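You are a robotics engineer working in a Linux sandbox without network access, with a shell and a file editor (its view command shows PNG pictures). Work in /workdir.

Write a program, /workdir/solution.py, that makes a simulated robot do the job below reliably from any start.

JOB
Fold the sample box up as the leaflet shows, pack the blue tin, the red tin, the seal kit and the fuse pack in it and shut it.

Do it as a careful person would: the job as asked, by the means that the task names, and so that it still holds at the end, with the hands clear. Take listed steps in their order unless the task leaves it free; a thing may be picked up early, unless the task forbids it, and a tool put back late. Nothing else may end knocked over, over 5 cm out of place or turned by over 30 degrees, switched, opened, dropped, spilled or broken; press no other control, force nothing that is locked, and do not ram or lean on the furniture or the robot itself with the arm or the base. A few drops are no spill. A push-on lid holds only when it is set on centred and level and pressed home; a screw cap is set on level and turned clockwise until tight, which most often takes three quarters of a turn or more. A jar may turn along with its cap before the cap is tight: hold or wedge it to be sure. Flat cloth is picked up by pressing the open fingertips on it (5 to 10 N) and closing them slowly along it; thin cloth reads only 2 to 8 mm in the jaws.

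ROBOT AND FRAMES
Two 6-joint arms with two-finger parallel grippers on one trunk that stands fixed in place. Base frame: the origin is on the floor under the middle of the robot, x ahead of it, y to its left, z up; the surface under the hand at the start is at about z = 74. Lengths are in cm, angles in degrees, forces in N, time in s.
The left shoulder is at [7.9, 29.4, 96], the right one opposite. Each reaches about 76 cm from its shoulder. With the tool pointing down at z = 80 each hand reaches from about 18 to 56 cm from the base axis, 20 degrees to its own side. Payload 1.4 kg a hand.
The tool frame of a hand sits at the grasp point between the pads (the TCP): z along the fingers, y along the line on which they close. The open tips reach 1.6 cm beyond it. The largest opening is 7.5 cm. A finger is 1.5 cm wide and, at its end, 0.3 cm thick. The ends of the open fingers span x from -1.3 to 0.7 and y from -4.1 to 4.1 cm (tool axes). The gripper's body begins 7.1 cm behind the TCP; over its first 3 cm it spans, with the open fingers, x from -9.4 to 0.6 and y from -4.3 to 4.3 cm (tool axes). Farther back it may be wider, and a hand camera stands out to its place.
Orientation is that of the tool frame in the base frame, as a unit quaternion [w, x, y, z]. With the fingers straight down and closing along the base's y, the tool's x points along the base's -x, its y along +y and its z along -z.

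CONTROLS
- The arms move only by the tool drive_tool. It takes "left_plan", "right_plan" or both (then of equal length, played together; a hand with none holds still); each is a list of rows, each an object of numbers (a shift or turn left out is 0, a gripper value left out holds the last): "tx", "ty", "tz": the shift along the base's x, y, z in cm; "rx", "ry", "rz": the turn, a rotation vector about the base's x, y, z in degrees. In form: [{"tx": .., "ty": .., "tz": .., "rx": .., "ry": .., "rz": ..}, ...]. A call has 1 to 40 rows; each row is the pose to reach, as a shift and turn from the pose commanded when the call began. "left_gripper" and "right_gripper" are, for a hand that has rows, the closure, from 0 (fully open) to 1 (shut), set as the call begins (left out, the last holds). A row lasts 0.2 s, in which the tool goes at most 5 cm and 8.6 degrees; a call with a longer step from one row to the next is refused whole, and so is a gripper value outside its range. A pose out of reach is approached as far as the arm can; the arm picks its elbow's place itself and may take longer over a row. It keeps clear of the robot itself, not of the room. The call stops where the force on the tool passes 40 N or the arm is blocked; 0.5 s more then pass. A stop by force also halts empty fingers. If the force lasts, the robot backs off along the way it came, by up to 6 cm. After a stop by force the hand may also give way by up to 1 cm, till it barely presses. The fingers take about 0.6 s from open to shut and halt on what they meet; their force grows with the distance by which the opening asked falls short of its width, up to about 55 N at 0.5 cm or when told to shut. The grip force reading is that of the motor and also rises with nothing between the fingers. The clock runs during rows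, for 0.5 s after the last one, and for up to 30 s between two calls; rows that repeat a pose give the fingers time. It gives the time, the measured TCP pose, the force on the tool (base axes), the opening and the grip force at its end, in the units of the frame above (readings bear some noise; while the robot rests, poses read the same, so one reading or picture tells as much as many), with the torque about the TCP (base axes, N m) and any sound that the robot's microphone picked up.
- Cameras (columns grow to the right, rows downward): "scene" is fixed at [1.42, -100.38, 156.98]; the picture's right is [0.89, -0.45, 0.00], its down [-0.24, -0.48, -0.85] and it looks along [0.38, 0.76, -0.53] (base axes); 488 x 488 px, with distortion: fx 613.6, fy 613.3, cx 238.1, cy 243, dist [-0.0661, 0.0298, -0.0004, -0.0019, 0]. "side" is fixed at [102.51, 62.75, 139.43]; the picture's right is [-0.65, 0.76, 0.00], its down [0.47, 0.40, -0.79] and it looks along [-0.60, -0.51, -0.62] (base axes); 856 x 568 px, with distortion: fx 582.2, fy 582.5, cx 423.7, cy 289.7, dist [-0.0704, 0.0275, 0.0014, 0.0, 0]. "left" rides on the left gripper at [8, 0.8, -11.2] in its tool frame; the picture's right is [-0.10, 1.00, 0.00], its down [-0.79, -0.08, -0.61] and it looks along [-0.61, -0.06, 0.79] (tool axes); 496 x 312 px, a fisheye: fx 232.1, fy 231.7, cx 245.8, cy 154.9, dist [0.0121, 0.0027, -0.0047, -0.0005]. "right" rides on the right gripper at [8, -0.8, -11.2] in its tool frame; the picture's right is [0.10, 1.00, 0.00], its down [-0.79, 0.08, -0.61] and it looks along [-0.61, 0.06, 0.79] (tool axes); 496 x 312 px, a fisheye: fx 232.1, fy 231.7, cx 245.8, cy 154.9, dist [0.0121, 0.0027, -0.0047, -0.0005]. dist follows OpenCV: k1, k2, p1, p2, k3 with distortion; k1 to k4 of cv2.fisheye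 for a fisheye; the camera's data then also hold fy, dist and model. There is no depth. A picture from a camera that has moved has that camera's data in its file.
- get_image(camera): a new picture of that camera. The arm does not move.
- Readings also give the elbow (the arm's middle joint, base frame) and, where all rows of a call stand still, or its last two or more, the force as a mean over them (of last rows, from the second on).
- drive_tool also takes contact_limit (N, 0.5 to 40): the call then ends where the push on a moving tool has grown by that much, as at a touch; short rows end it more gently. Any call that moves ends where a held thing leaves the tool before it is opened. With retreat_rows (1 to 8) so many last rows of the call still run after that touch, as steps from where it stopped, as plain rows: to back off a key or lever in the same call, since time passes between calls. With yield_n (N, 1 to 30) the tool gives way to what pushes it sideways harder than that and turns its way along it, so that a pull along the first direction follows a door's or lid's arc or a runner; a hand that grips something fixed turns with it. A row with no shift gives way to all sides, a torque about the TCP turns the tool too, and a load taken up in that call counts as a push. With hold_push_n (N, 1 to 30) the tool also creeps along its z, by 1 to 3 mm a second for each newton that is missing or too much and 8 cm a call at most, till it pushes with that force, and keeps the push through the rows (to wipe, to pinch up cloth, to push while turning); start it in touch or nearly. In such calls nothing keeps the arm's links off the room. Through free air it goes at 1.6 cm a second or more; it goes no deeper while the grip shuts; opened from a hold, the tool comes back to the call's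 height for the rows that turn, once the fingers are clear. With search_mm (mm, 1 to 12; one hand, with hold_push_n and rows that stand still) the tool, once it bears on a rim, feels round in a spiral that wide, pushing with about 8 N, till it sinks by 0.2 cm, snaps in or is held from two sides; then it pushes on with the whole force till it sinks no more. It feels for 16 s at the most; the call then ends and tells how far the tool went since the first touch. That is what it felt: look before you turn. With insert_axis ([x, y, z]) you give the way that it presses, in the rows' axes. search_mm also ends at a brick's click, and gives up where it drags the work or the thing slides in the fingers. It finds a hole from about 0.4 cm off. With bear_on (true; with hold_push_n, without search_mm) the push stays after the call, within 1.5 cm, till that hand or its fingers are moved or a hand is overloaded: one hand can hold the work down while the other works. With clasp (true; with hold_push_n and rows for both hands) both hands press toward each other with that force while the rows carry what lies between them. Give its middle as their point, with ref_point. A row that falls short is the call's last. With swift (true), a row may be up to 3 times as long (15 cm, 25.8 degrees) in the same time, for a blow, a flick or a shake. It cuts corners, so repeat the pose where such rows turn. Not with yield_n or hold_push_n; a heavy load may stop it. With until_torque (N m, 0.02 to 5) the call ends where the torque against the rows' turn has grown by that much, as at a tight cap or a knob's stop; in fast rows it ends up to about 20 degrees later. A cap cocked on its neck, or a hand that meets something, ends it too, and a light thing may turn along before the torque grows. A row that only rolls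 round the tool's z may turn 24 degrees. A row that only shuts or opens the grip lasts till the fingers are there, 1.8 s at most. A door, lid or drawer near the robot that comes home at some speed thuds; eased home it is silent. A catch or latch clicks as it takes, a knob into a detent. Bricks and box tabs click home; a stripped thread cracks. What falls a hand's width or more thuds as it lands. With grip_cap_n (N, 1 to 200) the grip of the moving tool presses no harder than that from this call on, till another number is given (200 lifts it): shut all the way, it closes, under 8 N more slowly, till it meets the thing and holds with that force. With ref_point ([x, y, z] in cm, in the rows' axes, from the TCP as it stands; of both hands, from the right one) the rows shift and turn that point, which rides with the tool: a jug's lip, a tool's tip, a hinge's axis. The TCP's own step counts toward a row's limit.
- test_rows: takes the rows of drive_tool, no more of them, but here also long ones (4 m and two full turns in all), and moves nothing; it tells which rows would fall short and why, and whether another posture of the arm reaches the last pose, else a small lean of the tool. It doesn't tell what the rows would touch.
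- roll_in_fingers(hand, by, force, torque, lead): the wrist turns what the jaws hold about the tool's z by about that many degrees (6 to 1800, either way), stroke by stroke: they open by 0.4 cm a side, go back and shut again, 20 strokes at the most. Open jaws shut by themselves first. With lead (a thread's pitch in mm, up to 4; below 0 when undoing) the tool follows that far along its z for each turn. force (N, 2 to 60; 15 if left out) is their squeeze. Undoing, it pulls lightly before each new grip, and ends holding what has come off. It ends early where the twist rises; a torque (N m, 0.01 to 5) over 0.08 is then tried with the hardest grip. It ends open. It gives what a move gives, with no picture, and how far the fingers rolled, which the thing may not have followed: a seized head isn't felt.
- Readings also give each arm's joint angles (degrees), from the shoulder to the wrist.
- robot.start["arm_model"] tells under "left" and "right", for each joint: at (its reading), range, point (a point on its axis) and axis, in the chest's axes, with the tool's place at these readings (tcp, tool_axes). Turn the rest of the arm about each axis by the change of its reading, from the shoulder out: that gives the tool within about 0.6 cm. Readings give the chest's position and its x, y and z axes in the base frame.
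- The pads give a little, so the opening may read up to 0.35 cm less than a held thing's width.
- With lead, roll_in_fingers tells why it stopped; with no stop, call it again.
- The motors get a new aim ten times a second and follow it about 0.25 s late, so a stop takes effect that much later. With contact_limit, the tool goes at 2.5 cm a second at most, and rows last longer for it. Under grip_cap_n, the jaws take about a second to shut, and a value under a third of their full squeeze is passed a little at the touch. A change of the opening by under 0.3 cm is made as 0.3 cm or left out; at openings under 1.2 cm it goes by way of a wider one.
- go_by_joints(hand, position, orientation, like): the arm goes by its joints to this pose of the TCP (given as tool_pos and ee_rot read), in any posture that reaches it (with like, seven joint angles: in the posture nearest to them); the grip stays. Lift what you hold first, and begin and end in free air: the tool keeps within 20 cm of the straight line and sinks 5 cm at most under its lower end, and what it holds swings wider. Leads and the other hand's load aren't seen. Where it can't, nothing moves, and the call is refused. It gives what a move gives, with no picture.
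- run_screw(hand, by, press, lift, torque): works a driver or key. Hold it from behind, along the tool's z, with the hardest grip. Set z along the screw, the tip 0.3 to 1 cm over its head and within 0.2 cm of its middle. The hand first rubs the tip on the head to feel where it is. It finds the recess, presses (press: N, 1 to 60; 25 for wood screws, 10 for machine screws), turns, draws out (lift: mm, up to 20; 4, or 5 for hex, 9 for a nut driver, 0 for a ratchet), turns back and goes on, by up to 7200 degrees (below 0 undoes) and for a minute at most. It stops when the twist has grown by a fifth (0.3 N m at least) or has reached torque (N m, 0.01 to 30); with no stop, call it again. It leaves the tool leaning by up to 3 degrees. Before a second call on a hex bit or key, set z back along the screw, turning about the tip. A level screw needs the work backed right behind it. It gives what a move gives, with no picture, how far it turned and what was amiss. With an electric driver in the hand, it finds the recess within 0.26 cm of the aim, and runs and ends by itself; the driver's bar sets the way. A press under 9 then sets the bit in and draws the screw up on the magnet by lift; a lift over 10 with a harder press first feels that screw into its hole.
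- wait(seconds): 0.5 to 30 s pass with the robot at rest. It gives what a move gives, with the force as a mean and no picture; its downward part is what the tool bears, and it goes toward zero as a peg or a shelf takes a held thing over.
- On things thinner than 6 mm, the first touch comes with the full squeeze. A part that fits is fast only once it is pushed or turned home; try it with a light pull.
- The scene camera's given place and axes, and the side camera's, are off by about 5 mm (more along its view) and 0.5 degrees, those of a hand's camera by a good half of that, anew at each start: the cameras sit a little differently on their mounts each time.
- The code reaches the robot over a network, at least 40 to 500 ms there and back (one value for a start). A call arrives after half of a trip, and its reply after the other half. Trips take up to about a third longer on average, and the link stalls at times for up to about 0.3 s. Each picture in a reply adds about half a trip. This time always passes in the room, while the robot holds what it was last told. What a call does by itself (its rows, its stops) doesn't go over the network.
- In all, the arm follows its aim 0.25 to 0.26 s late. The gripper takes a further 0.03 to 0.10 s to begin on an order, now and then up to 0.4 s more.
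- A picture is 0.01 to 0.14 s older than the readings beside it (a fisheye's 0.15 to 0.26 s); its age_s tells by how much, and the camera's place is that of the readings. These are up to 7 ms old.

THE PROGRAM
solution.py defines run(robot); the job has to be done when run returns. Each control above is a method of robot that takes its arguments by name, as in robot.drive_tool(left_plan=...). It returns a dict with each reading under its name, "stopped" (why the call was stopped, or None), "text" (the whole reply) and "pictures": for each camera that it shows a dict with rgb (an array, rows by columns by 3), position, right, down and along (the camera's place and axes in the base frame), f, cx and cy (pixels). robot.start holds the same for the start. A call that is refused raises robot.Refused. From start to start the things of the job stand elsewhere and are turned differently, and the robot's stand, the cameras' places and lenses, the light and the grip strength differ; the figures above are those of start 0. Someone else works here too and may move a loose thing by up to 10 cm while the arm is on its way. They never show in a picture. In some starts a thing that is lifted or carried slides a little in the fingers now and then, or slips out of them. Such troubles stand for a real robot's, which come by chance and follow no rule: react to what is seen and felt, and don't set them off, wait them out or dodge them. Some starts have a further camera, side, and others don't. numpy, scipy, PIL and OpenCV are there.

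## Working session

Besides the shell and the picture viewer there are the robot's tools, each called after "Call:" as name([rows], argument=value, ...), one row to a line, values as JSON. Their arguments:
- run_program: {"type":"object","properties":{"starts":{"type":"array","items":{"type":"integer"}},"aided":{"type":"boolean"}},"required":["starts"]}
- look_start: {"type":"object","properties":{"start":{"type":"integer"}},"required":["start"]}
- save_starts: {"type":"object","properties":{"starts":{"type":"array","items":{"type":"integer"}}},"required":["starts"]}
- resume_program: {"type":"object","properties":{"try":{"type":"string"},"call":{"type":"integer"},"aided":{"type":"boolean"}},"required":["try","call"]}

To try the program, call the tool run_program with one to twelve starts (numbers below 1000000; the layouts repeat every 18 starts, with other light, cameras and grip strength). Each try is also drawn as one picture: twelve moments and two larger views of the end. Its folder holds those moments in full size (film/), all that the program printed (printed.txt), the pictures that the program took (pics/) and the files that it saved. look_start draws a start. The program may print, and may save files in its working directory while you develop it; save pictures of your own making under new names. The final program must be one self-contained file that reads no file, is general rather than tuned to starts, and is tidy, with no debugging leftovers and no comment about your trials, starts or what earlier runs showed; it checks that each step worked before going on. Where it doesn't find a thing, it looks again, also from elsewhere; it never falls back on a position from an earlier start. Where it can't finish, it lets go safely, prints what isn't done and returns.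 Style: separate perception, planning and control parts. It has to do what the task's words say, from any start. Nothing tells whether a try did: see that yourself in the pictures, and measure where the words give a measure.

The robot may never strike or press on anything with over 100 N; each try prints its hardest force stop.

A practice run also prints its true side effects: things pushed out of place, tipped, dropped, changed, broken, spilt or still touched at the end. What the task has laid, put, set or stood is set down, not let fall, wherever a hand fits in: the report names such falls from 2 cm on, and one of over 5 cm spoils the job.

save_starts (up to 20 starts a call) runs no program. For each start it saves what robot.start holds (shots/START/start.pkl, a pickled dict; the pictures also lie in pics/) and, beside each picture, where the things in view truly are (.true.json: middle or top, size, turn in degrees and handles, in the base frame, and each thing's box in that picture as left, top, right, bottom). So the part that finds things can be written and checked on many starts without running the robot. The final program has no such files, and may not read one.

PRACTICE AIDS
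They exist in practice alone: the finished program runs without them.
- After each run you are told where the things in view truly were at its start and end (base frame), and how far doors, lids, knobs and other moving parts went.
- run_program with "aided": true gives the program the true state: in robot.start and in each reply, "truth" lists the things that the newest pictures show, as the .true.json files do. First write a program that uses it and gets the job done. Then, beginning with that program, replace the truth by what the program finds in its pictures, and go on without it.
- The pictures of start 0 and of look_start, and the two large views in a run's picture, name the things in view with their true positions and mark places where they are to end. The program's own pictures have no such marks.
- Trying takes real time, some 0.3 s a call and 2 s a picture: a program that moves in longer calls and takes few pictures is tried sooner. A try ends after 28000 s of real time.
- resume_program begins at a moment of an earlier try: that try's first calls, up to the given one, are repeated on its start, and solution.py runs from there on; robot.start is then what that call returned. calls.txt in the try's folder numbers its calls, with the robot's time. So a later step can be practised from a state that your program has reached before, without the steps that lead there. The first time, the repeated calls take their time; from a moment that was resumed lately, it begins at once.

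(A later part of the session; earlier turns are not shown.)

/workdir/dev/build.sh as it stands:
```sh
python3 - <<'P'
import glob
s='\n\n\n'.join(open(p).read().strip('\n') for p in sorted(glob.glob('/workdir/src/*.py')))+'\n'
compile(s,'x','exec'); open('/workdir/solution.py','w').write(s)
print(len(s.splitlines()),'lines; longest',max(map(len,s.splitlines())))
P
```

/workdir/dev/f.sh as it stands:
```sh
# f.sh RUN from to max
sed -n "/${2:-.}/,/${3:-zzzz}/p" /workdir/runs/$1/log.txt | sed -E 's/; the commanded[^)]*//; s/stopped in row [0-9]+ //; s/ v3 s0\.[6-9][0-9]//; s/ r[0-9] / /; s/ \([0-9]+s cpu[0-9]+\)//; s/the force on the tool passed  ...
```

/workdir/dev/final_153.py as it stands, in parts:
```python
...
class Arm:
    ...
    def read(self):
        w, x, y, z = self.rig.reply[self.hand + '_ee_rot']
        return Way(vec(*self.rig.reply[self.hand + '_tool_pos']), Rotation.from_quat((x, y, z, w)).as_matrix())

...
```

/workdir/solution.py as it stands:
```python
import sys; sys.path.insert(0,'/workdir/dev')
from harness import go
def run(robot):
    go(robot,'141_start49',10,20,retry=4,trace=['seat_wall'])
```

Call:
resume_program(try="141_start49", call=459, aided=true)

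```text
start 49: the program ran to its end; ended at 1078 s after 269 calls; force stops 0; side effects: none; picture: runs/159_start49/film.png
truly, at the start (base frame, cm): sample box middle [35.5, -8.9, 74.1], turned 19.0 degrees; blue tin middle [61.9, -35.6, 74.9], turned 8.0 degrees; sample box inside top [35.5, -8.7, 74.3], turned 19.0 degrees; red tin middle [31.3, -37.2, 74.9], turned -173.0 degrees; seal kit middle [32.2, 37.8, 74.9], turned -4.0 degrees; fuse pack middle [43.1, 34.1, 74.9], turned 106.0 degrees; sample box inner wall middle [41.1, -25.1, 74.1], turned to 0.0 degrees (shut 90.0, open 0.0); sample box wall top middle [40.2, -22.5, 74.1], turned to -0.0 degrees (shut 90.0, open 0.0); sample box front wall middle [39.3, -19.9, 74.1], turned to -0.0 degrees (shut 90.0, open 0.0); sample box left front ear middle [27.9, -24.0, 74.1], turned to -0.0 degrees (shut 90.0, open 0.0); sample box lid middle [28.1, 12.6, 74.1], turned to 0.0 degrees (shut 90.0, open 0.0); sample box right lid wing middle [38.5, 16.5, 74.1], turned to 0.0 degrees (shut 90.0, open 0.0); sample box right front ear middle [50.8, -16.0, 74.1], turned to -0.0 degrees (shut 90.0, open 0.0); sample box back wall middle [31.7, 2.1, 74.1], turned to -0.0 degrees (shut 90.0, open 0.0); sample box right back ear middle [43.2, 6.0, 74.1], turned to 0.0 degrees (shut 90.0, open 0.0); sample box lid flap middle [24.6, 22.6, 74.1], turned to 0.0 degrees (shut 90.0, open 0.0)
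truly, at the end (base frame, cm): sample box middle [39.1, -5.6, 74.1], turned 2.0 degrees; blue tin middle [43.6, -8.9, 75.2], turned -154.0 degrees; sample box inside top [39.1, -5.5, 74.3], turned 2.0 degrees; red tin middle [35.0, -9.5, 75.2], turned 25.0 degrees; seal kit middle [43.6, -1.2, 75.2], turned -87.0 degrees; fuse pack middle [34.9, -0.9, 75.2], turned -88.0 degrees; sample box wall top middle [39.4, -14.5, 79.1], turned to 87.8 degrees (shut 90.0, open 0.0); sample box front wall middle [39.4, -14.8, 76.6], turned to 89.4 degrees (shut 90.0, open 0.0); sample box inner wall middle [39.4, -14.1, 76.7], turned to 91.4 degrees (shut 90.0, open 0.0); sample box lid flap middle [39.4, -13.6, 76.4], turned to 85.1 degrees (shut 90.0, open 0.0); sample box left side middle [29.4, -6.0, 76.6], turned to 89.6 degrees (shut 90.0, open 0.0); sample box left lid wing middle [29.8, -5.6, 76.8], turned to 87.9 degrees (shut 90.0, open 0.0); sample box lid middle [39.0, -4.9, 78.7], turned to 94.6 degrees (shut 90.0, open 0.0); sample box back wall middle [38.7, 3.6, 76.6], turned to 87.5 degrees (shut 90.0, open 0.0); sample box left back ear middle [31.8, 2.9, 76.6], turned to 89.4 degrees (shut 90.0, open 0.0); sample box right back ear middle [45.6, 3.5, 76.6], turned to 89.4 degrees (shut 90.0, open 0.0)
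truly, parts that move: sample box inner wall turns from 90 (shut) to 0 (open) degrees: 0 at the start, 0 to 98.7 on the way, 91.4 at the end; sample box wall top turns from 90 (shut) to 0 (open) degrees: -0 at the start, -0 to 91 on the way, 87.8 at the end; sample box front wall turns from 90 (shut) to 0 (open) degrees: -0 at the start, -0 to 90.4 on the way, 89.4 at the end; sample box left front ear turns from 90 (shut) to 0 (open) degrees: -0 at the start, -0 to 89.7 on the way, 89.6 at the end; sample box lid turns from 90 (shut) to 0 (open) degrees: 0 at the start, -1 to 94.7 on the way, 94.6 at the end; sample box right lid wing turns from 90 (shut) to 0 (open) degrees: 0 at the start, -0.1 to 158.3 on the way, 90.2 at the end; sample box right front ear turns from 90 (shut) to 0 (open) degrees: -0 at the start, -0 to 90.5 on the way, 89.6 at the end; sample box back wall turns from 90 (shut) to 0 (open) degrees: -0 at the start, -0 to 90.5 on the way, 87.5 at the end
```

```bash
cd /workdir; sh dev/f.sh 159_start49 . ck11 40 130; grep -E "PRINT|FAIL|ck21" runs/159_start49/log.txt | cut -c1-160
```

```text
 look 461 v1 s0.83 e(0.9,0.1,1) at(35.0,-3.6,-2)
 462 r [-0.9 -6.6 8 ] d[0 0.1 0 ] F[-1 -1 -2] g0.00 f90 t80 i99
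 463 r [-1 -7 4.4] d[-0.1 -0.3 0.2] F[1 0 -19] g0.00 f90 t91 i88
 464 r [-1 -7 4.4] d[-0 -0.2 0.2] F[1 0 -21] g0.00 f90 t91 i88
 465 r [-1.1 -6.8 7.8] d[-0.1 -0 -0.2] F[-1 1 2] g0.00 f89 t91 i88
== ck11 n465 t631 press the inner wall home (35.0,-3.6,-2) f89 t91 i88 fs 89 ffe 90 fbe 83 ns 90 nfe 90 nbe 83
 look 495 e(0.8,-0.2,-0) at(38.4,-7.1,5) back 16/16 lid -2/-1
 look 506 v4 s0.60 e(0.9,-0.5,-1) at(38.3,-7.4,5) back 38/90 lid 10/9
== ck12 n506 t697 raise the lid (38.3,-7.4,5) f90 t89 i92 back 90 lid 9 fs 89 ffe 90 fbe 85 ns 89 nfe 90 nbe 85
 look 516 e(0.9,-0.7,0) at(42.2,-8.4,21) back 38/39 fw -0/0
 521 l [5.8 22 14.6] d[-0.1 0.4 0.1] F[-2 0 -4] g0.21 back 39 lid 15 flap -13 fw 158
 look 531 e(0.6,-0.9,-1) at(41.8,-8.7,20) back 32/36 fw 90/91
== ck13 n531 t738 bend the far wing (41.8,-8.7,20) f90 t88 i92 back 36 lid 5 flap -1 fs 89 ffe 90 fbe 84 fw 91 ns 89 nfe 90 nbe 84
 look 541 e(0.2,0.3,-1) at(41.8,-8.1,21) back 34/36 nw -3/0
 546 l [-7 24.4 9.4] d[0.9 0.8 0.1] F[3 -2 -2] g0.35 back 36 lid 3 flap -22 fw 91 nw 150
 look 556 e(0.3,-0.5,0) at(42.3,-8.7,23) back 32/34 nw 86/86
== ck14 n556 t783 bend the near wing (42.3,-8.7,23) f90 t89 i92 back 34 lid 6 flap -9 fs 89 ffe 90 fbe 84 fw 91 ns 89 nfe 90 nbe 8
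 look 564 e(1.3,-0.5,1) at(39.4,-5.3,3) back 31/34 flap -8/-9
 568 l [0.3 28.2 11.5] d[0.4 -0.2 -0.1] F[3 -1 0] g0.21 back 34 lid 7 flap 100 fw 91 nw 86
 look 575 e(0.9,-0.5,0) at(39.4,-5.3,3) back 28/34 flap 56/56
== ck15 n582 t823 bend the flap (39.0,-5.4,2) f89 t88 i91 back 29 lid 7 flap 56 fs 89 ffe 90 fbe 83 fw 91 ns 89 nfe 90 nbe 83 nw 8
 pick blue tin None
 close True blue tin [61.1 -35 ] e[0.8 -0.6] 0
 pick blue tin ('right', 120, 28, 5.38)
 set blue tin [50 -36] e[0.9 -0.3] 0
 close True blue tin [50.3 -36.3] e[0.6 0 ] 0
 pick blue tin ('right', 72, 0, 5.43)
 set blue tin [42.6 -8.3] e[1 -0.3] 0
 close True blue tin [42.8 -8.3] e[0.8 -0.3] 0
== ck16 n614 t876 pack the blue tin (39.0,-5.4,2) f89 t88 i91 back 29 lid 7 flap 56 fs 89 ffe 90 fbe 83 fw 91 ns 89 nfe 90 nbe 83 
 close True red tin [30.7 -37.4] e[0.6 0.2] 0
 pick red tin ('right', 75, 0, 5.41)
 set red tin [34.1 -8.9] e[0.9 -0.3] 0
 close True red tin [34.2 -8.9] e[0.8 -0.3] 0
== ck17 n633 t908 pack the red tin (39.0,-5.4,2) f89 t88 i91 back 29 lid 7 flap 56 fs 89 ffe 90 fbe 83 fw 91 ns 89 nfe 90 nbe 83 n
 close True seal kit [29.7 42.1] e[1.7 -0.8] 0
 pick seal kit ('left', 183, 0, 4.51)
 set seal kit [42.2 -0.9] e[1.4 -0.1] 1
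 close True seal kit [42.6 -0.7] e[1 -0.3] 0
== ck18 n652 t943 pack the seal kit (39.0,-5.4,2) f89 t88 i91 back 29 lid 7 flap 56 fs 89 ffe 90 fbe 83 fw 91 ns 89 nfe 90 nbe 83 
== ck21 n728 t1078 (73s cpu2) shut the lid (39.1,-5.6,2) front 89 top 88 inner 91 back 88 lid 95 flap 85 fs 90 ffe 90 fbe 89 fw 90 ns 90 nfe 90 nbe 89 nw 88
```

```bash
cd /workdir && sh dev/build.sh && wc -l solution.py && python -c "import ast;ast.parse(open('solution.py').read())" && grep -n -i -E "debug|trace|truth|pickle|open\(|imwrite|start [0-9]|run [0-9]|TODO" solution.py | head -30; diff <(cat dev/final_153.py) solution.py | head -150
```

```text
2202 lines; longest 141
2202 solution.py
723,726d722
< def crease_moment(angle, length):
<     return 0.0006 * length * (8 + 0.38 * angle)
< 
< 
1052c1048
<         v = 7.7 - thing.kind.length / 2 if row > 0 else thing.kind.length / 2 - 5.8
---
>         v = 7.7 - thing.kind.length / 2 if row > 0 else thing.kind.length / 2 - 6.1
1806a1803,1817
> def seat_wall(place):
>     """Press on the ridge of the doubled wall with the flank of the shut fingers, which drives the tabs all the way in."""
>     arm = place.front
> 
>     def bearing(z, down=0):
>         return astride(place.box, -6.6, z, 45, push=(0, -down), u=0)
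> 
>     place.approach(arm, lambda box: front_way(box, z=10), 0, 45)
>     arm.move(bearing(8))
>     arm.move(bearing(5.2), bearing(4.2, 18), step=0.7)
>     place.rig.wait(2)
>     arm.move(bearing(5.2), bearing(8), step=1.5)
>     place.expect({'top': 90, 'inner': 90})
> 
> 
2161a2173
>          Step('press the inner wall home', seat_wall),
```

Call:
run_program(starts=[312,313,314,315,316,317,318,319,320,321,322,323])

```text
start 312: the program ran to its end; ended at 1198 s after 751 calls; force stops 1, the hardest at 40 N; side effects: none; picture: runs/160_start312/film.png
truly, at the start (base frame, cm): sample box middle [39.1, -6.4, 74.1], turned 10.0 degrees; blue tin middle [49.8, -34.0, 74.9], turned -15.0 degrees; sample box inside top [39.0, -6.2, 74.3], turned 10.0 degrees; red tin middle [41.4, -41.3, 74.9], turned -170.0 degrees; seal kit middle [56.4, 25.5, 74.9], turned 14.0 degrees; fuse pack middle [43.1, 35.6, 74.9], turned 116.0 degrees; sample box lid middle [35.3, 16.0, 74.1], turned to 0.0 degrees (shut 90.0, open 0.0); sample box left lid wing middle [24.3, 14.5, 74.1], turned to 0.0 degrees (shut 90.0, open 0.0); sample box back wall middle [37.1, 5.1, 74.1], turned to -0.0 degrees (shut 90.0, open 0.0); sample box left back ear middle [25.2, 3.0, 74.1], turned to 0.0 degrees (shut 90.0, open 0.0); sample box lid flap middle [33.5, 26.5, 74.1], turned to 0.0 degrees (shut 90.0, open 0.0); sample box right lid wing middle [46.2, 18.2, 74.1], turned to 0.0 degrees (shut 90.0, open 0.0); sample box left front ear middle [29.1, -20.0, 74.1], turned to -0.0 degrees (shut 90.0, open 0.0); sample box left side middle [27.1, -8.4, 74.1], turned to 0.0 degrees (shut 90.0, open 0.0); sample box right back ear middle [49.1, 7.0, 74.1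], turned to 0.0 degrees (shut 90.0, open 0.0); sample box front wall middle [41.0, -17.9, 74.1], turned to -0.0 degrees (shut 90.0, open 0.0)
truly, at the end (base frame, cm): sample box middle [38.9, -4.8, 74.1], turned 4.0 degrees; blue tin middle [43.4, -7.9, 75.2], turned 138.0 degrees; sample box inside top [38.9, -4.6, 74.3], turned 4.0 degrees; red tin middle [34.8, -8.5, 75.2], turned 43.0 degrees; seal kit middle [43.1, -0.1, 75.2], turned -86.0 degrees; fuse pack middle [34.4, -0.1, 75.2], turned -86.0 degrees; sample box wall top middle [39.4, -13.6, 79.1], turned to 89.4 degrees (shut 90.0, open 0.0); sample box front wall middle [39.5, -13.9, 76.6], turned to 89.4 degrees (shut 90.0, open 0.0); sample box inner wall middle [39.4, -13.2, 76.6], turned to 89.8 degrees (shut 90.0, open 0.0); sample box lid flap middle [39.4, -12.8, 76.4], turned to 85.1 degrees (shut 90.0, open 0.0); sample box left side middle [29.3, -5.4, 76.6], turned to 89.6 degrees (shut 90.0, open 0.0); sample box left lid wing middle [29.6, -4.9, 76.8], turned to 87.9 degrees (shut 90.0, open 0.0); sample box lid middle [38.9, -4.1, 78.7], turned to 94.6 degrees (shut 90.0, open 0.0); sample box left back ear middle [31.4, 3.6, 76.6], turned to 89.4 degrees (shut 90.0, open 0.0); sample box back wall middle [38.3, 4.5, 76.6], turned to 87.5 degrees (shut 90.0, open 0.0); sample box right back ear middle [45.2, 4.5, 76.6], turned to 89.4 degrees (shut 90.0, open 0.0)
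truly, parts that move: sample box lid turns from 90 (shut) to 0 (open) degrees: 0 at the start, -1.5 to 94.7 on the way, 94.6 at the end; sample box left lid wing turns from 90 (shut) to 0 (open) degrees: 0 at the start, 0 to 152.2 on the way, 87.9 at the end; sample box back wall turns from 90 (shut) to 0 (open) degrees: -0 at the start, -3.3 to 90.5 on the way, 87.5 at the end; sample box left back ear turns from 90 (shut) to 0 (open) degrees: 0 at the start, -52.6 to 160 on the way, 89.4 at the end; sample box lid flap turns from 90 (shut) to 0 (open) degrees: 0 at the start, -24 to 116.4 on the way, 85.1 at the end; sample box right lid wing turns from 90 (shut) to 0 (open) degrees: 0 at the start, 0 to 155.9 on the way, 89.5 at the end; sample box left front ear turns from 90 (shut) to 0 (open) degrees: -0 at the start, -52.6 to 160.4 on the way, 89.6 at the end; sample box left side turns from 90 (shut) to 0 (open) degrees: 0 at the start, 0 to 153 on the way, 89.6 at the end
The box is folded, packed and shut.

start 313: the program ran to its end; ended at 1147 s after 766 calls; force stops 1, the hardest at 40 N; side effects: none; picture: runs/160_start313/film.png
truly, at the start (base frame, cm): sample box middle [45.2, 0.2, 74.1], turned 32.0 degrees; blue tin middle [62.4, -24.5, 74.9], turned 136.0 degrees; sample box inside top [45.1, 0.4, 74.3], turned 32.0 degrees; red tin middle [34.6, -23.5, 74.9], turned 161.0 degrees; seal kit middle [59.5, 39.1, 74.9], turned -148.0 degrees; fuse pack middle [45.8, 37.1, 74.9], turned 11.0 degrees; sample box left side middle [34.9, -6.2, 74.1], turned to 0.0 degrees (shut 90.0, open 0.0); sample box left front ear middle [41.2, -16.1, 74.1], turned to -0.0 degrees (shut 90.0, open 0.0); sample box lid middle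 [33.1, 19.5, 74.1], turned to -0.0 degrees (shut 90.0, open 0.0); sample box left lid wing middle [23.5, 13.8, 74.1], turned to 0.0 degrees (shut 90.0, open 0.0); sample box left back ear middle [28.8, 3.6, 74.1], turned to 0.0 degrees (shut 90.0, open 0.0); sample box back wall middle [39.0, 10.1, 74.1], turned to -0.0 degrees (shut 90.0, open 0.0); sample box front wall middle [51.4, -9.6, 74.1], turned to -0.0 degrees (shut 90.0, open 0.0); sample box lid flap middle [27.4, 28.5, 74.1], turned to 0.0 degrees (shut 90.0, open 0.0); sample box wall top middle [52.9, -12.0, 74.1], turned to -0.0 degrees (shut 90.0, open 0.0); sample box right lid wing middle [42.3, 25.7, 74.1], turned to 0.0 degrees (shut 90.0, open 0.0)
truly, at the end (base frame, cm): sample box middle [39.4, -5.1, 74.1], turned 4.0 degrees; blue tin middle [44.0, -8.5, 75.2], turned -42.0 degrees; sample box inside top [39.4, -4.9, 74.3], turned 4.0 degrees; red tin middle [35.4, -9.1, 75.2], turned -16.0 degrees; seal kit middle [43.6, -0.8, 75.2], turned 95.0 degrees; fuse pack middle [34.7, -0.7, 75.2], turned -86.0 degrees; sample box wall top middle [40.0, -13.9, 79.1], turned to 87.4 degrees (shut 90.0, open 0.0); sample box front wall middle [40.0, -14.2, 76.6], turned to 89.4 degrees (shut 90.0, open 0.0); sample box inner wall middle [40.0, -13.5, 76.7], turned to 91.8 degrees (shut 90.0, open 0.0); sample box lid flap middle [39.9, -13.1, 76.4], turned to 85.1 degrees (shut 90.0, open 0.0); sample box right front ear middle [46.7, -13.5, 76.6], turned to 89.6 degrees (shut 90.0, open 0.0); sample box left side middle [29.8, -5.7, 76.6], turned to 89.6 degrees (shut 90.0, open 0.0); sample box left lid wing middle [30.1, -5.2, 76.8], turned to 87.9 degrees (shut 90.0, open 0.0); sample box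 lid middle [39.4, -4.4, 78.7], turned to 94.6 degrees (shut 90.0, open 0.0); sample box left back ear middle [32.0, 3.3, 76.6], turned to 89.4 degrees (shut 90.0, open 0.0); sample box back wall middle [38.8, 4.2, 76.6], turned to 87.5 degrees (shut 90.0, open 0.0)
truly, parts that move: sample box left side turns from 90 (shut) to 0 (open) degrees: 0 at the start, 0 to 153.2 on the way, 89.6 at the end; sample box left front ear turns from 90 (shut) to 0 (open) degrees: -0 at the start, -53.7 to 160.9 on the way, 89.6 at the end; sample box lid turns from 90 (shut) to 0 (open) degrees: -0 at the start, -1.2 to 94.7 on the way, 94.6 at the end; sample box left lid wing turns from 90 (shut) to 0 (open) degrees: 0 at the start, 0 to 152.8 on the way, 87.9 at the end; sample box left back ear turns from 90 (shut) to 0 (open) degrees: 0 at the start, -53.6 to 160.1 on the way, 89.4 at the end; sample box back wall turns from 90 (shut) to 0 (open) degrees: -0 at the start, -2.7 to 90.5 on the way, 87.5 at the end; sample box front wall turns from 90 (shut) to 0 (open) degrees: -0 at the start, -2.2 to 90.8 on the way, 89.4 at the end; sample box lid flap turns from 90 (shut) to 0 (open) degrees: 0 at the start, -24.4 to 115.7 on the way, 85.1 at the end
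The box is folded, packed and shut.

start 314: the program ran to its end; ended at 1294 s after 784 calls; force stops 0; side effects: none; picture: runs/160_start314/film.png
truly, at the start (base frame, cm): sample box middle [36.0, -8.8, 74.1], turned -2.0 degrees; blue tin middle [41.6, -39.4, 74.9], turned -21.0 degrees; sample box inside top [36.0, -8.7, 74.3], turned -2.0 degrees; red tin middle [25.1, -39.5, 74.9], turned -125.0 degrees; seal kit middle [55.2, 25.8, 74.9], turned -145.0 degrees; fuse pack middle [23.4, 33.8, 74.9], turned 161.0 degrees; sample box front wall middle [35.7, -20.4, 74.1], turned to -0.0 degrees (shut 90.0, open 0.0); sample box wall top middle [35.6, -23.2, 74.1], turned to -0.0 degrees (shut 90.0, open 0.0); sample box inner wall middle [35.5, -26.0, 74.1], turned to 0.0 degrees (shut 90.0, open 0.0); sample box left front ear middle [23.6, -20.2, 74.1], turned to -0.0 degrees (shut 90.0, open 0.0); sample box right front ear middle [47.7, -21.0, 74.1], turned to -0.0 degrees (shut 90.0, open 0.0); sample box left side middle [23.9, -8.4, 74.1], turned to 0.0 degrees (shut 90.0, open 0.0); sample box right side middle [48.1, -9.2, 74.1], turned to 0.0 degrees (shut 90.0, open 0.0); sample box back wall middle [36.4, 2.8, 74.1], turned to -0.0 degrees (shut 90.0, open 0.0); sample box lid flap middle [37.1, 24.5, 74.1], turned to 0.0 degrees (shut 90.0, open 0.0); sample box left back ear middle [24.3, 3.1, 74.1], turned to 0.0 degrees (shut 90.0, open 0.0)
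truly, at the end (base frame, cm): sample box middle [37.9, -4.8, 74.1], turned 3.0 degrees; blue tin middle [42.2, -8.0, 75.2], turned 173.0 degrees; sample box inside top [37.9, -4.6, 74.3], turned 3.0 degrees; red tin middle [33.8, -8.6, 75.2], turned 28.0 degrees; seal kit middle [42.3, -0.5, 75.2], turned 93.0 degrees; fuse pack middle [33.6, -0.6, 75.2], turned 92.0 degrees; sample box wall top middle [38.4, -13.7, 79.1], turned to 90.5 degrees (shut 90.0, open 0.0); sample box front wall middle [38.4, -14.0, 76.6], turned to 89.4 degrees (shut 90.0, open 0.0); sample box inner wall middle [38.4, -13.3, 76.6], turned to 88.7 degrees (shut 90.0, open 0.0); sample box lid flap middle [38.3, -12.8, 76.4], turned to 85.1 degrees (shut 90.0, open 0.0); sample box left side middle [28.2, -5.4, 76.6], turned to 89.6 degrees (shut 90.0, open 0.0); sample box left lid wing middle [28.6, -4.9, 76.8], turned to 87.9 degrees (shut 90.0, open 0.0); sample box lid middle [37.8, -4.1, 78.7], turned to 94.6 degrees (shut 90.0, open 0.0); sample box back wall middle [37.4, 4.4, 76.6], turned to 87.5 degrees (shut 90.0, open 0.0); sample box left back ear middle [30.5, 3.6, 76.6], turned to 89.4 degrees (shut 90.0, open 0.0); sample box right back ear middle [44.3, 4.4, 76.6], turned to 89.4 degrees (shut 90.0, open 0.0)
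truly, parts that move: sample box front wall turns from 90 (shut) to 0 (open) degrees: -0 at the start, -2 to 90.6 on the way, 89.4 at the end; sample box wall top turns from 90 (shut) to 0 (open) degrees: -0 at the start, -0.1 to 98.3 on the way, 90.5 at the end; sample box inner wall turns from 90 (shut) to 0 (open) degrees: 0 at the start, 0 to 109.6 on the way, 88.7 at the end; sample box left front ear turns from 90 (shut) to 0 (open) degrees: -0 at the start, -39 to 160.2 on the way, 89.6 at the end; sample box right front ear turns from 90 (shut) to 0 (open) degrees: -0 at the start, -66.2 to 156.6 on the way, 89.6 at the end; sample box left side turns from 90 (shut) to 0 (open) degrees: 0 at the start, 0 to 149.3 on the way, 89.6 at the end; sample box right side turns from 90 (shut) to 0 (open) degrees: 0 at the start, 0 to 157 on the way, 89.6 at the end; sample box back wall turns from 90 (shut) to 0 (open) degrees: -0 at the start, -3.3 to 90.5 on the way, 87.5 at the end
pack the fuse pack: a move was cut short (stopped in row 9 (left hand): the held thing left the tool; the commanded pose is now the measured one)
The box is folded, packed and shut.

start 315: the program ran to its end; ended at 939 s after 607 calls; force stops 0; side effects: none; picture: runs/160_start315/film.png
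truly, at the start (base frame, cm): sample box middle [32.8, 6.7, 74.1], turned -6.0 degrees; blue tin middle [58.6, -17.6, 74.9], turned 67.0 degrees; sample box inside top [32.8, 6.9, 74.3], turned -6.0 degrees; red tin middle [27.9, -31.3, 74.9], turned -172.0 degrees; seal kit middle [48.5, 44.2, 74.9], turned -37.0 degrees; fuse pack middle [27.2, 48.5, 74.9], turned -38.0 degrees; sample box lid middle [35.3, 29.3, 74.1], turned to 0.0 degrees (shut 90.0, open 0.0); sample box front wall middle [31.5, -4.8, 74.1], turned to -0.0 degrees (shut 90.0, open 0.0); sample box wall top middle [31.2, -7.6, 74.1], turned to -0.0 degrees (shut 90.0, open 0.0); sample box back wall middle [34.1, 18.3, 74.1], turned to -0.0 degrees (shut 90.0, open 0.0); sample box left front ear middle [19.4, -3.6, 74.1], turned to -0.0 degrees (shut 90.0, open 0.0); sample box inner wall middle [30.9, -10.3, 74.1], turned to 0.0 degrees (shut 90.0, open 0.0); sample box right lid wing middle [46.4, 28.4, 74.1], turned to 0.0 degrees (shut 90.0, open 0.0); sample box left lid wing middle [24.3, 30.9, 74.1], turned to 0.0 degrees (shut 90.0, open 0.0); sample box left side middle [20.7, 8.1, 74.1], turned to 0.0 degrees (shut 90.0, open 0.0); sample box right back ear middle [46.1, 16.9, 74.1], turned to 0.0 degrees (shut 90.0, open 0.0)
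truly, at the end (base frame, cm): sample box middle [36.9, -4.9, 74.1], turned 3.0 degrees; blue tin middle [41.6, -8.7, 75.2], turned -110.0 degrees; sample box inside top [36.9, -4.7, 74.3], turned 3.0 degrees; red tin middle [27.8, -31.3, 74.9], turned -177.0 degrees; seal kit middle [48.5, 44.2, 74.9], turned -37.0 degrees; fuse pack middle [27.2, 48.5, 74.9], turned -38.0 degrees; sample box lid flap middle [35.3, 22.4, 88.6], turned to 56.7 degrees (shut 90.0, open 0.0); sample box left lid wing middle [26.6, 14.2, 83.3], turned to 88.2 degrees (shut 90.0, open 0.0); sample box lid middle [35.7, 15.6, 81.5], turned to 8.5 degrees (shut 90.0, open 0.0); sample box wall top middle [37.5, -13.8, 79.0], turned to 91.4 degrees (shut 90.0, open 0.0); sample box left front ear middle [30.7, -14.1, 76.6], turned to 89.6 degrees (shut 90.0, open 0.0); sample box right lid wing middle [45.0, 15.2, 83.3], turned to 89.7 degrees (shut 90.0, open 0.0); sample box front wall middle [37.5, -14.1, 76.6], turned to 89.4 degrees (shut 90.0, open 0.0); sample box inner wall middle [37.4, -13.4, 76.6], turned to 87.8 degrees (shut 90.0, open 0.0); sample box left side middle [27.3, -5.5, 76.6], turned to 89.5 degrees (shut 90.0, open 0.0); sample box back wall middle [36.3, 6.4, 75.3], turned to 27.6 degrees (shut 90.0, open 0.0)
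truly, parts that move: sample box lid turns from 90 (shut) to 0 (open) degrees: 0 at the start, -1.5 to 27.3 on the way, 8.5 at the end; sample box front wall turns from 90 (shut) to 0 (open) degrees: -0 at the start, -2.2 to 90.6 on the way, 89.4 at the end; sample box wall top turns from 90 (shut) to 0 (open) degrees: -0 at the start, -0.1 to 98 on the way, 91.4 at the end; sample box back wall turns from 90 (shut) to 0 (open) degrees: -0 at the start, -3.5 to 90.5 on the way, 27.6 at the end; sample box left front ear turns from 90 (shut) to 0 (open) degrees: -0 at the start, -48.7 to 160.7 on the way, 89.6 at the end; sample box inner wall turns from 90 (shut) to 0 (open) degrees: 0 at the start, 0 to 104.3 on the way, 87.8 at the end; sample box right lid wing turns from 90 (shut) to 0 (open) degrees: 0 at the start, 0 to 155.7 on the way, 89.7 at the end; sample box left lid wing turns from 90 (shut) to 0 (open) degrees: 0 at the start, 0 to 152.7 on the way, 88.2 at the end
make room: a move was cut short (stopped in row 3 (right hand): the held thing left the tool; the commanded pose is now the measured one)
pack the red tin: the left hand finds no free way
pack the red tin: the left hand finds no free way
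pack the red tin: the left hand finds no free way
pack the red tin: the left hand finds no free way
Not done: pack the red tin, pack the seal kit, pack the fuse pack, crease the lid, shut the lid

start 316: the program ran to its end; ended at 1098 s after 734 calls; force stops 2, the hardest at 40 N; side effects: none; picture: runs/160_start316/film.png
truly, at the start (base frame, cm): sample box middle [41.3, 8.3, 74.1], turned -13.0 degrees; blue tin middle [40.2, -35.4, 74.9], turned -154.0 degrees; sample box inside top [41.3, 8.4, 74.3], turned -13.0 degrees; red tin middle [51.4, -22.0, 74.9], turned 151.0 degrees; seal kit middle [36.4, 56.6, 74.9], turned 165.0 degrees; fuse pack middle [27.3, 46.9, 74.9], turned -54.0 degrees; sample box left back ear middle [32.1, 22.3, 74.1], turned to 0.0 degrees (shut 90.0, open 0.0); sample box left lid wing middle [35.7, 33.2, 74.1], turned to 0.0 degrees (shut 90.0, open 0.0); sample box left side middle [29.5, 11.0, 74.1], turned to 0.0 degrees (shut 90.0, open 0.0); sample box back wall middle [43.9, 19.6, 74.1], turned to -0.0 degrees (shut 90.0, open 0.0); sample box lid middle [46.4, 30.4, 74.1], turned to 0.0 degrees (shut 90.0, open 0.0); sample box lid flap middle [48.8, 40.8, 74.1], turned to 0.0 degrees (shut 90.0, open 0.0); sample box left front ear middle [26.8, -0.5, 74.1], turned to -0.0 degrees (shut 90.0, open 0.0); sample box right back ear middle [55.7, 16.8, 74.1], turned to 0.0 degrees (shut 90.0, open 0.0); sample box right lid wing middle [57.3, 28.2, 74.1], turned to 0.0 degrees (shut 90.0, open 0.0); sample box front wall middle [38.7, -3.1, 74.1], turned to -0.0 degrees (shut 90.0, open 0.0)
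truly, at the end (base frame, cm): sample box middle [38.6, -4.9, 74.1], turned 5.0 degrees; blue tin middle [43.2, -8.3, 75.2], turned 45.0 degrees; sample box inside top [38.6, -4.7, 74.3], turned 5.0 degrees; red tin middle [34.8, -9.0, 75.2], turned -24.0 degrees; seal kit middle [42.4, -0.1, 75.2], turned 95.0 degrees; fuse pack middle [33.9, -0.8, 75.2], turned -86.0 degrees; sample box wall top middle [39.3, -13.7, 79.1], turned to 86.0 degrees (shut 90.0, open 0.0); sample box front wall middle [39.4, -14.0, 76.6], turned to 89.4 degrees (shut 90.0, open 0.0); sample box inner wall middle [39.3, -13.3, 76.7], turned to 93.2 degrees (shut 90.0, open 0.0); sample box lid flap middle [39.3, -12.9, 76.4], turned to 85.1 degrees (shut 90.0, open 0.0); sample box left side middle [29.0, -5.7, 76.6], turned to 89.6 degrees (shut 90.0, open 0.0); sample box left lid wing middle [29.4, -5.2, 76.8], turned to 88.5 degrees (shut 90.0, open 0.0); sample box lid middle [38.6, -4.2, 78.7], turned to 94.6 degrees (shut 90.0, open 0.0); sample box back wall middle [37.9, 4.4, 76.6], turned to 87.5 degrees (shut 90.0, open 0.0); sample box left back ear middle [31.0, 3.4, 76.6], turned to 89.4 degrees (shut 90.0, open 0.0); sample box right side middle [48.3, -4.1, 76.6], turned to 89.6 degrees (shut 90.0, open 0.0)
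truly, parts that move: sample box left back ear turns from 90 (shut) to 0 (open) degrees: 0 at the start, -39.5 to 160.2 on the way, 89.4 at the end; sample box left lid wing turns from 90 (shut) to 0 (open) degrees: 0 at the start, 0 to 154.6 on the way, 88.5 at the end; sample box left side turns from 90 (shut) to 0 (open) degrees: 0 at the start, 0 to 149.5 on the way, 89.6 at the end; sample box back wall turns from 90 (shut) to 0 (open) degrees: -0 at the start, -2.3 to 90.5 on the way, 87.5 at the end; sample box lid turns from 90 (shut) to 0 (open) degrees: 0 at the start, -1.4 to 94.7 on the way, 94.6 at the end; sample box lid flap turns from 90 (shut) to 0 (open) degrees: 0 at the start, -25.3 to 118.2 on the way, 85.1 at the end; sample box left front ear turns from 90 (shut) to 0 (open) degrees: -0 at the start, -39.5 to 160.6 on the way, 89.6 at the end; sample box right back ear turns from 90 (shut) to 0 (open) degrees: 0 at the start, -27.9 to 158.9 on the way, 89.4 at the end
The box is folded, packed and shut.

start 317: the program ran to its end; ended at 1126 s after 762 calls; force stops 0; side effects: none; picture: runs/160_start317/film.png
truly, at the start (base frame, cm): sample box middle [47.6, -4.5, 74.1], turned 13.0 degrees; blue tin middle [52.3, -41.8, 74.9], turned 119.0 degrees; sample box inside top [47.6, -4.3, 74.3], turned 13.0 degrees; red tin middle [41.2, -42.6, 74.9], turned -177.0 degrees; seal kit middle [54.2, 40.8, 74.9], turned -106.0 degrees; fuse pack middle [39.3, 37.9, 74.9], turned -106.0 degrees; sample box left side middle [35.8, -7.1, 74.1], turned to 0.0 degrees (shut 90.0, open 0.0); sample box left front ear middle [38.4, -18.6, 74.1], turned to -0.0 degrees (shut 90.0, open 0.0); sample box left lid wing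 middle [31.8, 15.6, 74.1], turned to 0.0 degrees (shut 90.0, open 0.0); sample box left back ear middle [33.3, 4.2, 74.1], turned to 0.0 degrees (shut 90.0, open 0.0); sample box lid middle [42.7, 17.7, 74.1], turned to 0.0 degrees (shut 90.0, open 0.0); sample box back wall middle [45.1, 6.8, 74.1], turned to -0.0 degrees (shut 90.0, open 0.0); sample box front wall middle [50.2, -15.9, 74.1], turned to -0.0 degrees (shut 90.0, open 0.0); sample box lid flap middle [40.4, 28.1, 74.1], turned to 0.0 degrees (shut 90.0, open 0.0); sample box wall top middle [50.8, -18.6, 74.1], turned to -0.0 degrees (shut 90.0, open 0.0); sample box inner wall middle [51.4, -21.2, 74.1], turned to 0.0 degrees (shut 90.0, open 0.0)
truly, at the end (base frame, cm): sample box middle [37.7, -6.7, 74.1], turned 2.0 degrees; blue tin middle [42.2, -9.9, 75.2], turned -60.0 degrees; sample box inside top [37.7, -6.6, 74.3], turned 2.0 degrees; red tin middle [33.7, -10.3, 75.2], turned 35.0 degrees; seal kit middle [42.1, -2.6, 75.2], turned -88.0 degrees; fuse pack middle [33.3, -2.5, 75.2], turned 93.0 degrees; sample box wall top middle [38.0, -15.6, 79.1], turned to 87.7 degrees (shut 90.0, open 0.0); sample box front wall middle [38.1, -15.9, 76.6], turned to 89.4 degrees (shut 90.0, open 0.0); sample box inner wall middle [38.0, -15.2, 76.7], turned to 91.4 degrees (shut 90.0, open 0.0); sample box lid flap middle [38.0, -14.7, 76.4], turned to 85.1 degrees (shut 90.0, open 0.0); sample box left side middle [28.1, -7.1, 76.6], turned to 89.6 degrees (shut 90.0, open 0.0); sample box left lid wing middle [28.4, -6.6, 76.8], turned to 87.9 degrees (shut 90.0, open 0.0); sample box lid middle [37.7, -6.0, 78.7], turned to 94.6 degrees (shut 90.0, open 0.0); sample box back wall middle [37.4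, 2.5, 76.6], turned to 87.5 degrees (shut 90.0, open 0.0); sample box left back ear middle [30.5, 1.9, 76.6], turned to 89.4 degrees (shut 90.0, open 0.0); sample box right side middle [47.4, -6.4, 76.6], turned to 89.6 degrees (shut 90.0, open 0.0)
truly, parts that move: sample box left side turns from 90 (shut) to 0 (open) degrees: 0 at the start, 0 to 148.7 on the way, 89.6 at the end; sample box left front ear turns from 90 (shut) to 0 (open) degrees: -0 at the start, -36.5 to 160.5 on the way, 89.6 at the end; sample box left lid wing turns from 90 (shut) to 0 (open) degrees: 0 at the start, 0 to 153.2 on the way, 87.9 at the end; sample box left back ear turns from 90 (shut) to 0 (open) degrees: 0 at the start, -36.4 to 160.3 on the way, 89.4 at the end; sample box lid turns from 90 (shut) to 0 (open) degrees: 0 at the start, -1.3 to 94.7 on the way, 94.6 at the end; sample box back wall turns from 90 (shut) to 0 (open) degrees: -0 at the start, -3.8 to 90.5 on the way, 87.5 at the end; sample box front wall turns from 90 (shut) to 0 (open) degrees: -0 at the start, -0.7 to 90.6 on the way, 89.4 at the end; sample box lid flap turns from 90 (shut) to 0 (open) degrees: 0 at the start, -23.7 to 118.2 on the way, 85.1 at the end
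The box is folded, packed and shut.

start 318: the program ran to its end; ended at 1259 s after 700 calls; force stops 0; side effects: none; picture: runs/160_start318/film.png
truly, at the start (base frame, cm): sample box middle [45.6, -13.4, 74.1], turned 23.0 degrees; blue tin middle [73.0, -28.5, 74.9], turned 109.0 degrees; sample box inside top [45.5, -13.3, 74.3], turned 23.0 degrees; red tin middle [39.8, -39.2, 74.9], turned -60.0 degrees; seal kit middle [51.8, 20.1, 74.9], turned -116.0 degrees; fuse pack middle [53.0, 39.3, 74.9], turned 139.0 degrees; sample box left side middle [34.4, -18.1, 74.1], turned to 0.0 degrees (shut 90.0, open 0.0); sample box left front ear middle [39.0, -29.0, 74.1], turned to -0.0 degrees (shut 90.0, open 0.0); sample box left back ear middle [30.0, -7.5, 74.1], turned to 0.0 degrees (shut 90.0, open 0.0); sample box front wall middle [50.1, -24.1, 74.1], turned to -0.0 degrees (shut 90.0, open 0.0); sample box wall top middle [51.2, -26.7, 74.1], turned to -0.0 degrees (shut 90.0, open 0.0); sample box inner wall middle [52.3, -29.2, 74.1], turned to 0.0 degrees (shut 90.0, open 0.0); sample box back wall middle [41.1, -2.7, 74.1], turned to -0.0 degrees (shut 90.0, open 0.0); sample box left lid wing middle [26.4, 3.5, 74.1], turned to 0.0 degrees (shut 90.0, open 0.0); sample box right side middle [56.8, -8.7, 74.1], turned to 0.0 degrees (shut 90.0, open 0.0); sample box lid flap middle [32.6, 17.3, 74.1], turned to 0.0 degrees (shut 90.0, open 0.0)
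truly, at the end (base frame, cm): sample box middle [39.1, -4.8, 74.1], turned 4.0 degrees; blue tin middle [43.8, -8.2, 75.2], turned -54.0 degrees; red tin middle [35.2, -8.6, 75.2], turned 152.0 degrees; fuse pack middle [34.8, -0.6, 75.2], turned 93.0 degrees; sample box wall top middle [39.7, -13.7, 79.1], turned to 88.2 degrees (shut 90.0, open 0.0); sample box front wall middle [39.7, -14.0, 76.6], turned to 89.4 degrees (shut 90.0, open 0.0); sample box inner wall middle [39.6, -13.3, 76.7], turned to 91.0 degrees (shut 90.0, open 0.0); sample box lid flap middle [39.6, -12.9, 76.4], turned to 86.2 degrees (shut 90.0, open 0.0); sample box left side middle [29.5, -5.4, 76.6], turned to 89.5 degrees (shut 90.0, open 0.0); sample box left lid wing middle [29.8, -5.0, 76.8], turned to 88.0 degrees (shut 90.0, open 0.0); sample box lid middle [39.1, -4.2, 78.7], turned to 93.7 degrees (shut 90.0, open 0.0); sample box left back ear middle [31.7, 3.6, 76.6], turned to 89.5 degrees (shut 90.0, open 0.0); sample box back wall middle [38.5, 4.4, 76.6], turned to 88.4 degrees (shut 90.0, open 0.0); sample box right lid wing middle [48.2, -3.9, 76.8], turned to 91.4 degrees (shut 90.0, open 0.0); sample box right side middle [48.8, -4.2, 76.6], turned to 89.5 degrees (shut 90.0, open 0.0)
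truly, parts that move: sample box left side turns from 90 (shut) to 0 (open) degrees: 0 at the start, 0 to 151.6 on the way, 89.5 at the end; sample box left front ear turns from 90 (shut) to 0 (open) degrees: -0 at the start, -47.8 to 160.7 on the way, 89.6 at the end; sample box left back ear turns from 90 (shut) to 0 (open) degrees: 0 at the start, -47.8 to 160.5 on the way, 89.5 at the end; sample box front wall turns from 90 (shut) to 0 (open) degrees: -0 at the start, -2.8 to 90.7 on the way, 89.4 at the end; sample box wall top turns from 90 (shut) to 0 (open) degrees: -0 at the start, -0.1 to 98.4 on the way, 88.2 at the end; sample box inner wall turns from 90 (shut) to 0 (open) degrees: 0 at the start, 0 to 108.8 on the way, 91 at the end; sample box back wall turns from 90 (shut) to 0 (open) degrees: -0 at the start, -1.8 to 90.5 on the way, 88.4 at the end; sample box left lid wing turns from 90 (shut) to 0 (open) degrees: 0 at the start, 0 to 152.2 on the way, 88 at the end
The box is folded, packed and shut.

start 319: the program ran to its end; ended at 1104 s after 696 calls; force stops 0; side effects: none; picture: runs/160_start319/film.png
truly, at the start (base frame, cm): sample box middle [35.5, -8.9, 74.1], turned 19.0 degrees; blue tin middle [61.9, -35.6, 74.9], turned 8.0 degrees; sample box inside top [35.5, -8.7, 74.3], turned 19.0 degrees; red tin middle [31.3, -37.2, 74.9], turned -173.0 degrees; seal kit middle [32.2, 37.8, 74.9], turned -4.0 degrees; fuse pack middle [43.1, 34.1, 74.9], turned 106.0 degrees; sample box lid middle [28.1, 12.6, 74.1], turned to 0.0 degrees (shut 90.0, open 0.0); sample box right lid wing middle [38.5, 16.5, 74.1], turned to 0.0 degrees (shut 90.0, open 0.0); sample box back wall middle [31.7, 2.1, 74.1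], turned to -0.0 degrees (shut 90.0, open 0.0); sample box left side middle [24.1, -12.9, 74.1], turned to 0.0 degrees (shut 90.0, open 0.0); sample box left front ear middle [27.9, -24.0, 74.1], turned to -0.0 degrees (shut 90.0, open 0.0); sample box right back ear middle [43.2, 6.0, 74.1], turned to 0.0 degrees (shut 90.0, open 0.0); sample box front wall middle [39.3, -19.9, 74.1], turned to -0.0 degrees (shut 90.0, open 0.0); sample box lid flap middle [24.6, 22.6, 74.1], turned to 0.0 degrees (shut 90.0, open 0.0); sample box left lid wing middle [17.5, 9.2, 74.1], turned to 0.0 degrees (shut 90.0, open 0.0); sample box wall top middle [40.2, -22.5, 74.1], turned to -0.0 degrees (shut 90.0, open 0.0)
truly, at the end (base frame, cm): sample box middle [38.9, -5.8, 74.1], turned 2.0 degrees; blue tin middle [43.7, -9.2, 75.2], turned -155.0 degrees; sample box inside top [38.9, -5.6, 74.3], turned 2.0 degrees; red tin middle [35.0, -9.5, 75.2], turned 25.0 degrees; seal kit middle [43.4, -1.7, 75.2], turned -87.0 degrees; fuse pack middle [34.6, -1.2, 75.2], turned -88.0 degrees; sample box wall top middle [39.2, -14.6, 79.1], turned to 90.5 degrees (shut 90.0, open 0.0); sample box front wall middle [39.2, -15.0, 76.6], turned to 89.4 degrees (shut 90.0, open 0.0); sample box inner wall middle [39.2, -14.2, 76.6], turned to 88.7 degrees (shut 90.0, open 0.0); sample box lid flap middle [39.2, -13.8, 76.4], turned to 85.1 degrees (shut 90.0, open 0.0); sample box left side middle [29.2, -6.1, 76.6], turned to 89.6 degrees (shut 90.0, open 0.0); sample box left lid wing middle [29.6, -5.7, 76.8], turned to 87.9 degrees (shut 90.0, open 0.0); sample box lid middle [38.8, -5.1, 78.7], turned to 94.6 degrees (shut 90.0, open 0.0); sample box back wall middle [38.5, 3.5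, 76.6], turned to 87.5 degrees (shut 90.0, open 0.0); sample box left back ear middle [31.6, 2.8, 76.6], turned to 89.4 degrees (shut 90.0, open 0.0); sample box right back ear middle [45.4, 3.3, 76.6], turned to 89.4 degrees (shut 90.0, open 0.0)
truly, parts that move: sample box lid turns from 90 (shut) to 0 (open) degrees: 0 at the start, -1.3 to 94.7 on the way, 94.6 at the end; sample box right lid wing turns from 90 (shut) to 0 (open) degrees: 0 at the start, 0 to 158.7 on the way, 90.8 at the end; sample box back wall turns from 90 (shut) to 0 (open) degrees: -0 at the start, -2.4 to 90.5 on the way, 87.5 at the end; sample box left side turns from 90 (shut) to 0 (open) degrees: 0 at the start, 0 to 149.1 on the way, 89.6 at the end; sample box left front ear turns from 90 (shut) to 0 (open) degrees: -0 at the start, -37.8 to 160.2 on the way, 89.6 at the end; sample box right back ear turns from 90 (shut) to 0 (open) degrees: 0 at the start, -40.2 to 159.6 on the way, 89.4 at the end; sample box front wall turns from 90 (shut) to 0 (open) degrees: -0 at the start, -2.1 to 90.6 on the way, 89.4 at the end; sample box lid flap turns from 90 (shut) to 0 (open) degrees: 0 at the start, -23 to 117.6 on the way, 85.1 at the end
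The box is folded, packed and shut.

start 320: the program ran to its end; ended at 1038 s after 693 calls; force stops 0; side effects: none; picture: runs/160_start320/film.png
truly, at the start (base frame, cm): sample box middle [33.7, -14.0, 74.1], turned 28.0 degrees; blue tin middle [31.3, -45.6, 74.9], turned 106.0 degrees; sample box inside top [33.6, -13.8, 74.3], turned 28.0 degrees; red tin middle [51.8, -43.9, 74.9], turned -51.0 degrees; seal kit middle [47.9, 15.3, 74.9], turned 115.0 degrees; fuse pack middle [52.2, 35.6, 74.9], turned -70.0 degrees; sample box left front ear middle [28.4, -30.0, 74.1], turned to -0.0 degrees (shut 90.0, open 0.0); sample box right lid wing middle [32.9, 11.6, 74.1], turned to 0.0 degrees (shut 90.0, open 0.0); sample box lid flap middle [18.2, 15.6, 74.1], turned to 0.0 degrees (shut 90.0, open 0.0); sample box inner wall middle [41.6, -29.2, 74.1], turned to 0.0 degrees (shut 90.0, open 0.0); delivery notes carton middle [75.5, 46.0, 76.5], turned -86.0 degrees; sample box wall top middle [40.3, -26.8, 74.1], turned to -0.0 degrees (shut 90.0, open 0.0); sample box front wall middle [39.0, -24.3, 74.1], turned to -0.0 degrees (shut 90.0, open 0.0)
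truly, at the end (base frame, cm): sample box middle [37.5, -6.1, 74.1], turned 2.0 degrees; blue tin middle [42.0, -9.8, 75.2], turned -42.0 degrees; sample box inside top [37.5, -6.0, 74.3], turned 2.0 degrees; red tin middle [33.4, -9.7, 75.2], turned 161.0 degrees; seal kit middle [41.9, -2.2, 75.2], turned 92.0 degrees; fuse pack middle [33.2, -1.7, 75.2], turned 93.0 degrees; sample box wall top middle [37.8, -15.0, 79.1], turned to 87.7 degrees (shut 90.0, open 0.0); sample box front wall middle [37.8, -15.3, 76.6], turned to 89.4 degrees (shut 90.0, open 0.0); sample box inner wall middle [37.8, -14.6, 76.7], turned to 91.4 degrees (shut 90.0, open 0.0); sample box left side middle [27.8, -6.5, 76.6], turned to 89.6 degrees (shut 90.0, open 0.0); sample box left lid wing middle [28.2, -6.0, 76.8], turned to 87.9 degrees (shut 90.0, open 0.0); sample box lid middle [37.5, -5.4, 78.7], turned to 94.6 degrees (shut 90.0, open 0.0); sample box back wall middle [37.1, 3.1, 76.6], turned to 87.5 degrees (shut 90.0, open 0.0); sample box left back ear middle [30.2, 2.5, 76.6], turned to 89.4 degrees (shut 90.0, open 0.0); sample box right back ear middle [44.1, 3.0, 76.6], turned to 89.4 degrees (shut 90.0, open 0.0); sample box right side middle [47.1, -5.8, 76.6], turned to 89.6 degrees (shut 90.0, open 0.0)
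truly, parts that move: sample box left front ear turns from 90 (shut) to 0 (open) degrees: -0 at the start, -26.7 to 160.2 on the way, 89.6 at the end; sample box right lid wing turns from 90 (shut) to 0 (open) degrees: 0 at the start, 0 to 158.1 on the way, 90.2 at the end; sample box lid flap turns from 90 (shut) to 0 (open) degrees: 0 at the start, -24.5 to 115.1 on the way, 85.1 at the end; sample box inner wall turns from 90 (shut) to 0 (open) degrees: 0 at the start, 0 to 108.2 on the way, 91.4 at the end; sample box wall top turns from 90 (shut) to 0 (open) degrees: -0 at the start, -0.2 to 95.8 on the way, 87.7 at the end; sample box front wall turns from 90 (shut) to 0 (open) degrees: -0 at the start, -1.4 to 91.4 on the way, 89.4 at the end; sample box left side turns from 90 (shut) to 0 (open) degrees: 0 at the start, 0 to 145.8 on the way, 89.6 at the end; sample box right front ear turns from 90 (shut) to 0 (open) degrees: -0 at the start, -36.9 to 158 on the way, 89.6 at the end
The box is folded, packed and shut.

start 321: the program ran to its end; ended at 1042 s after 682 calls; force stops 0; side effects: none; picture: runs/160_start321/film.png
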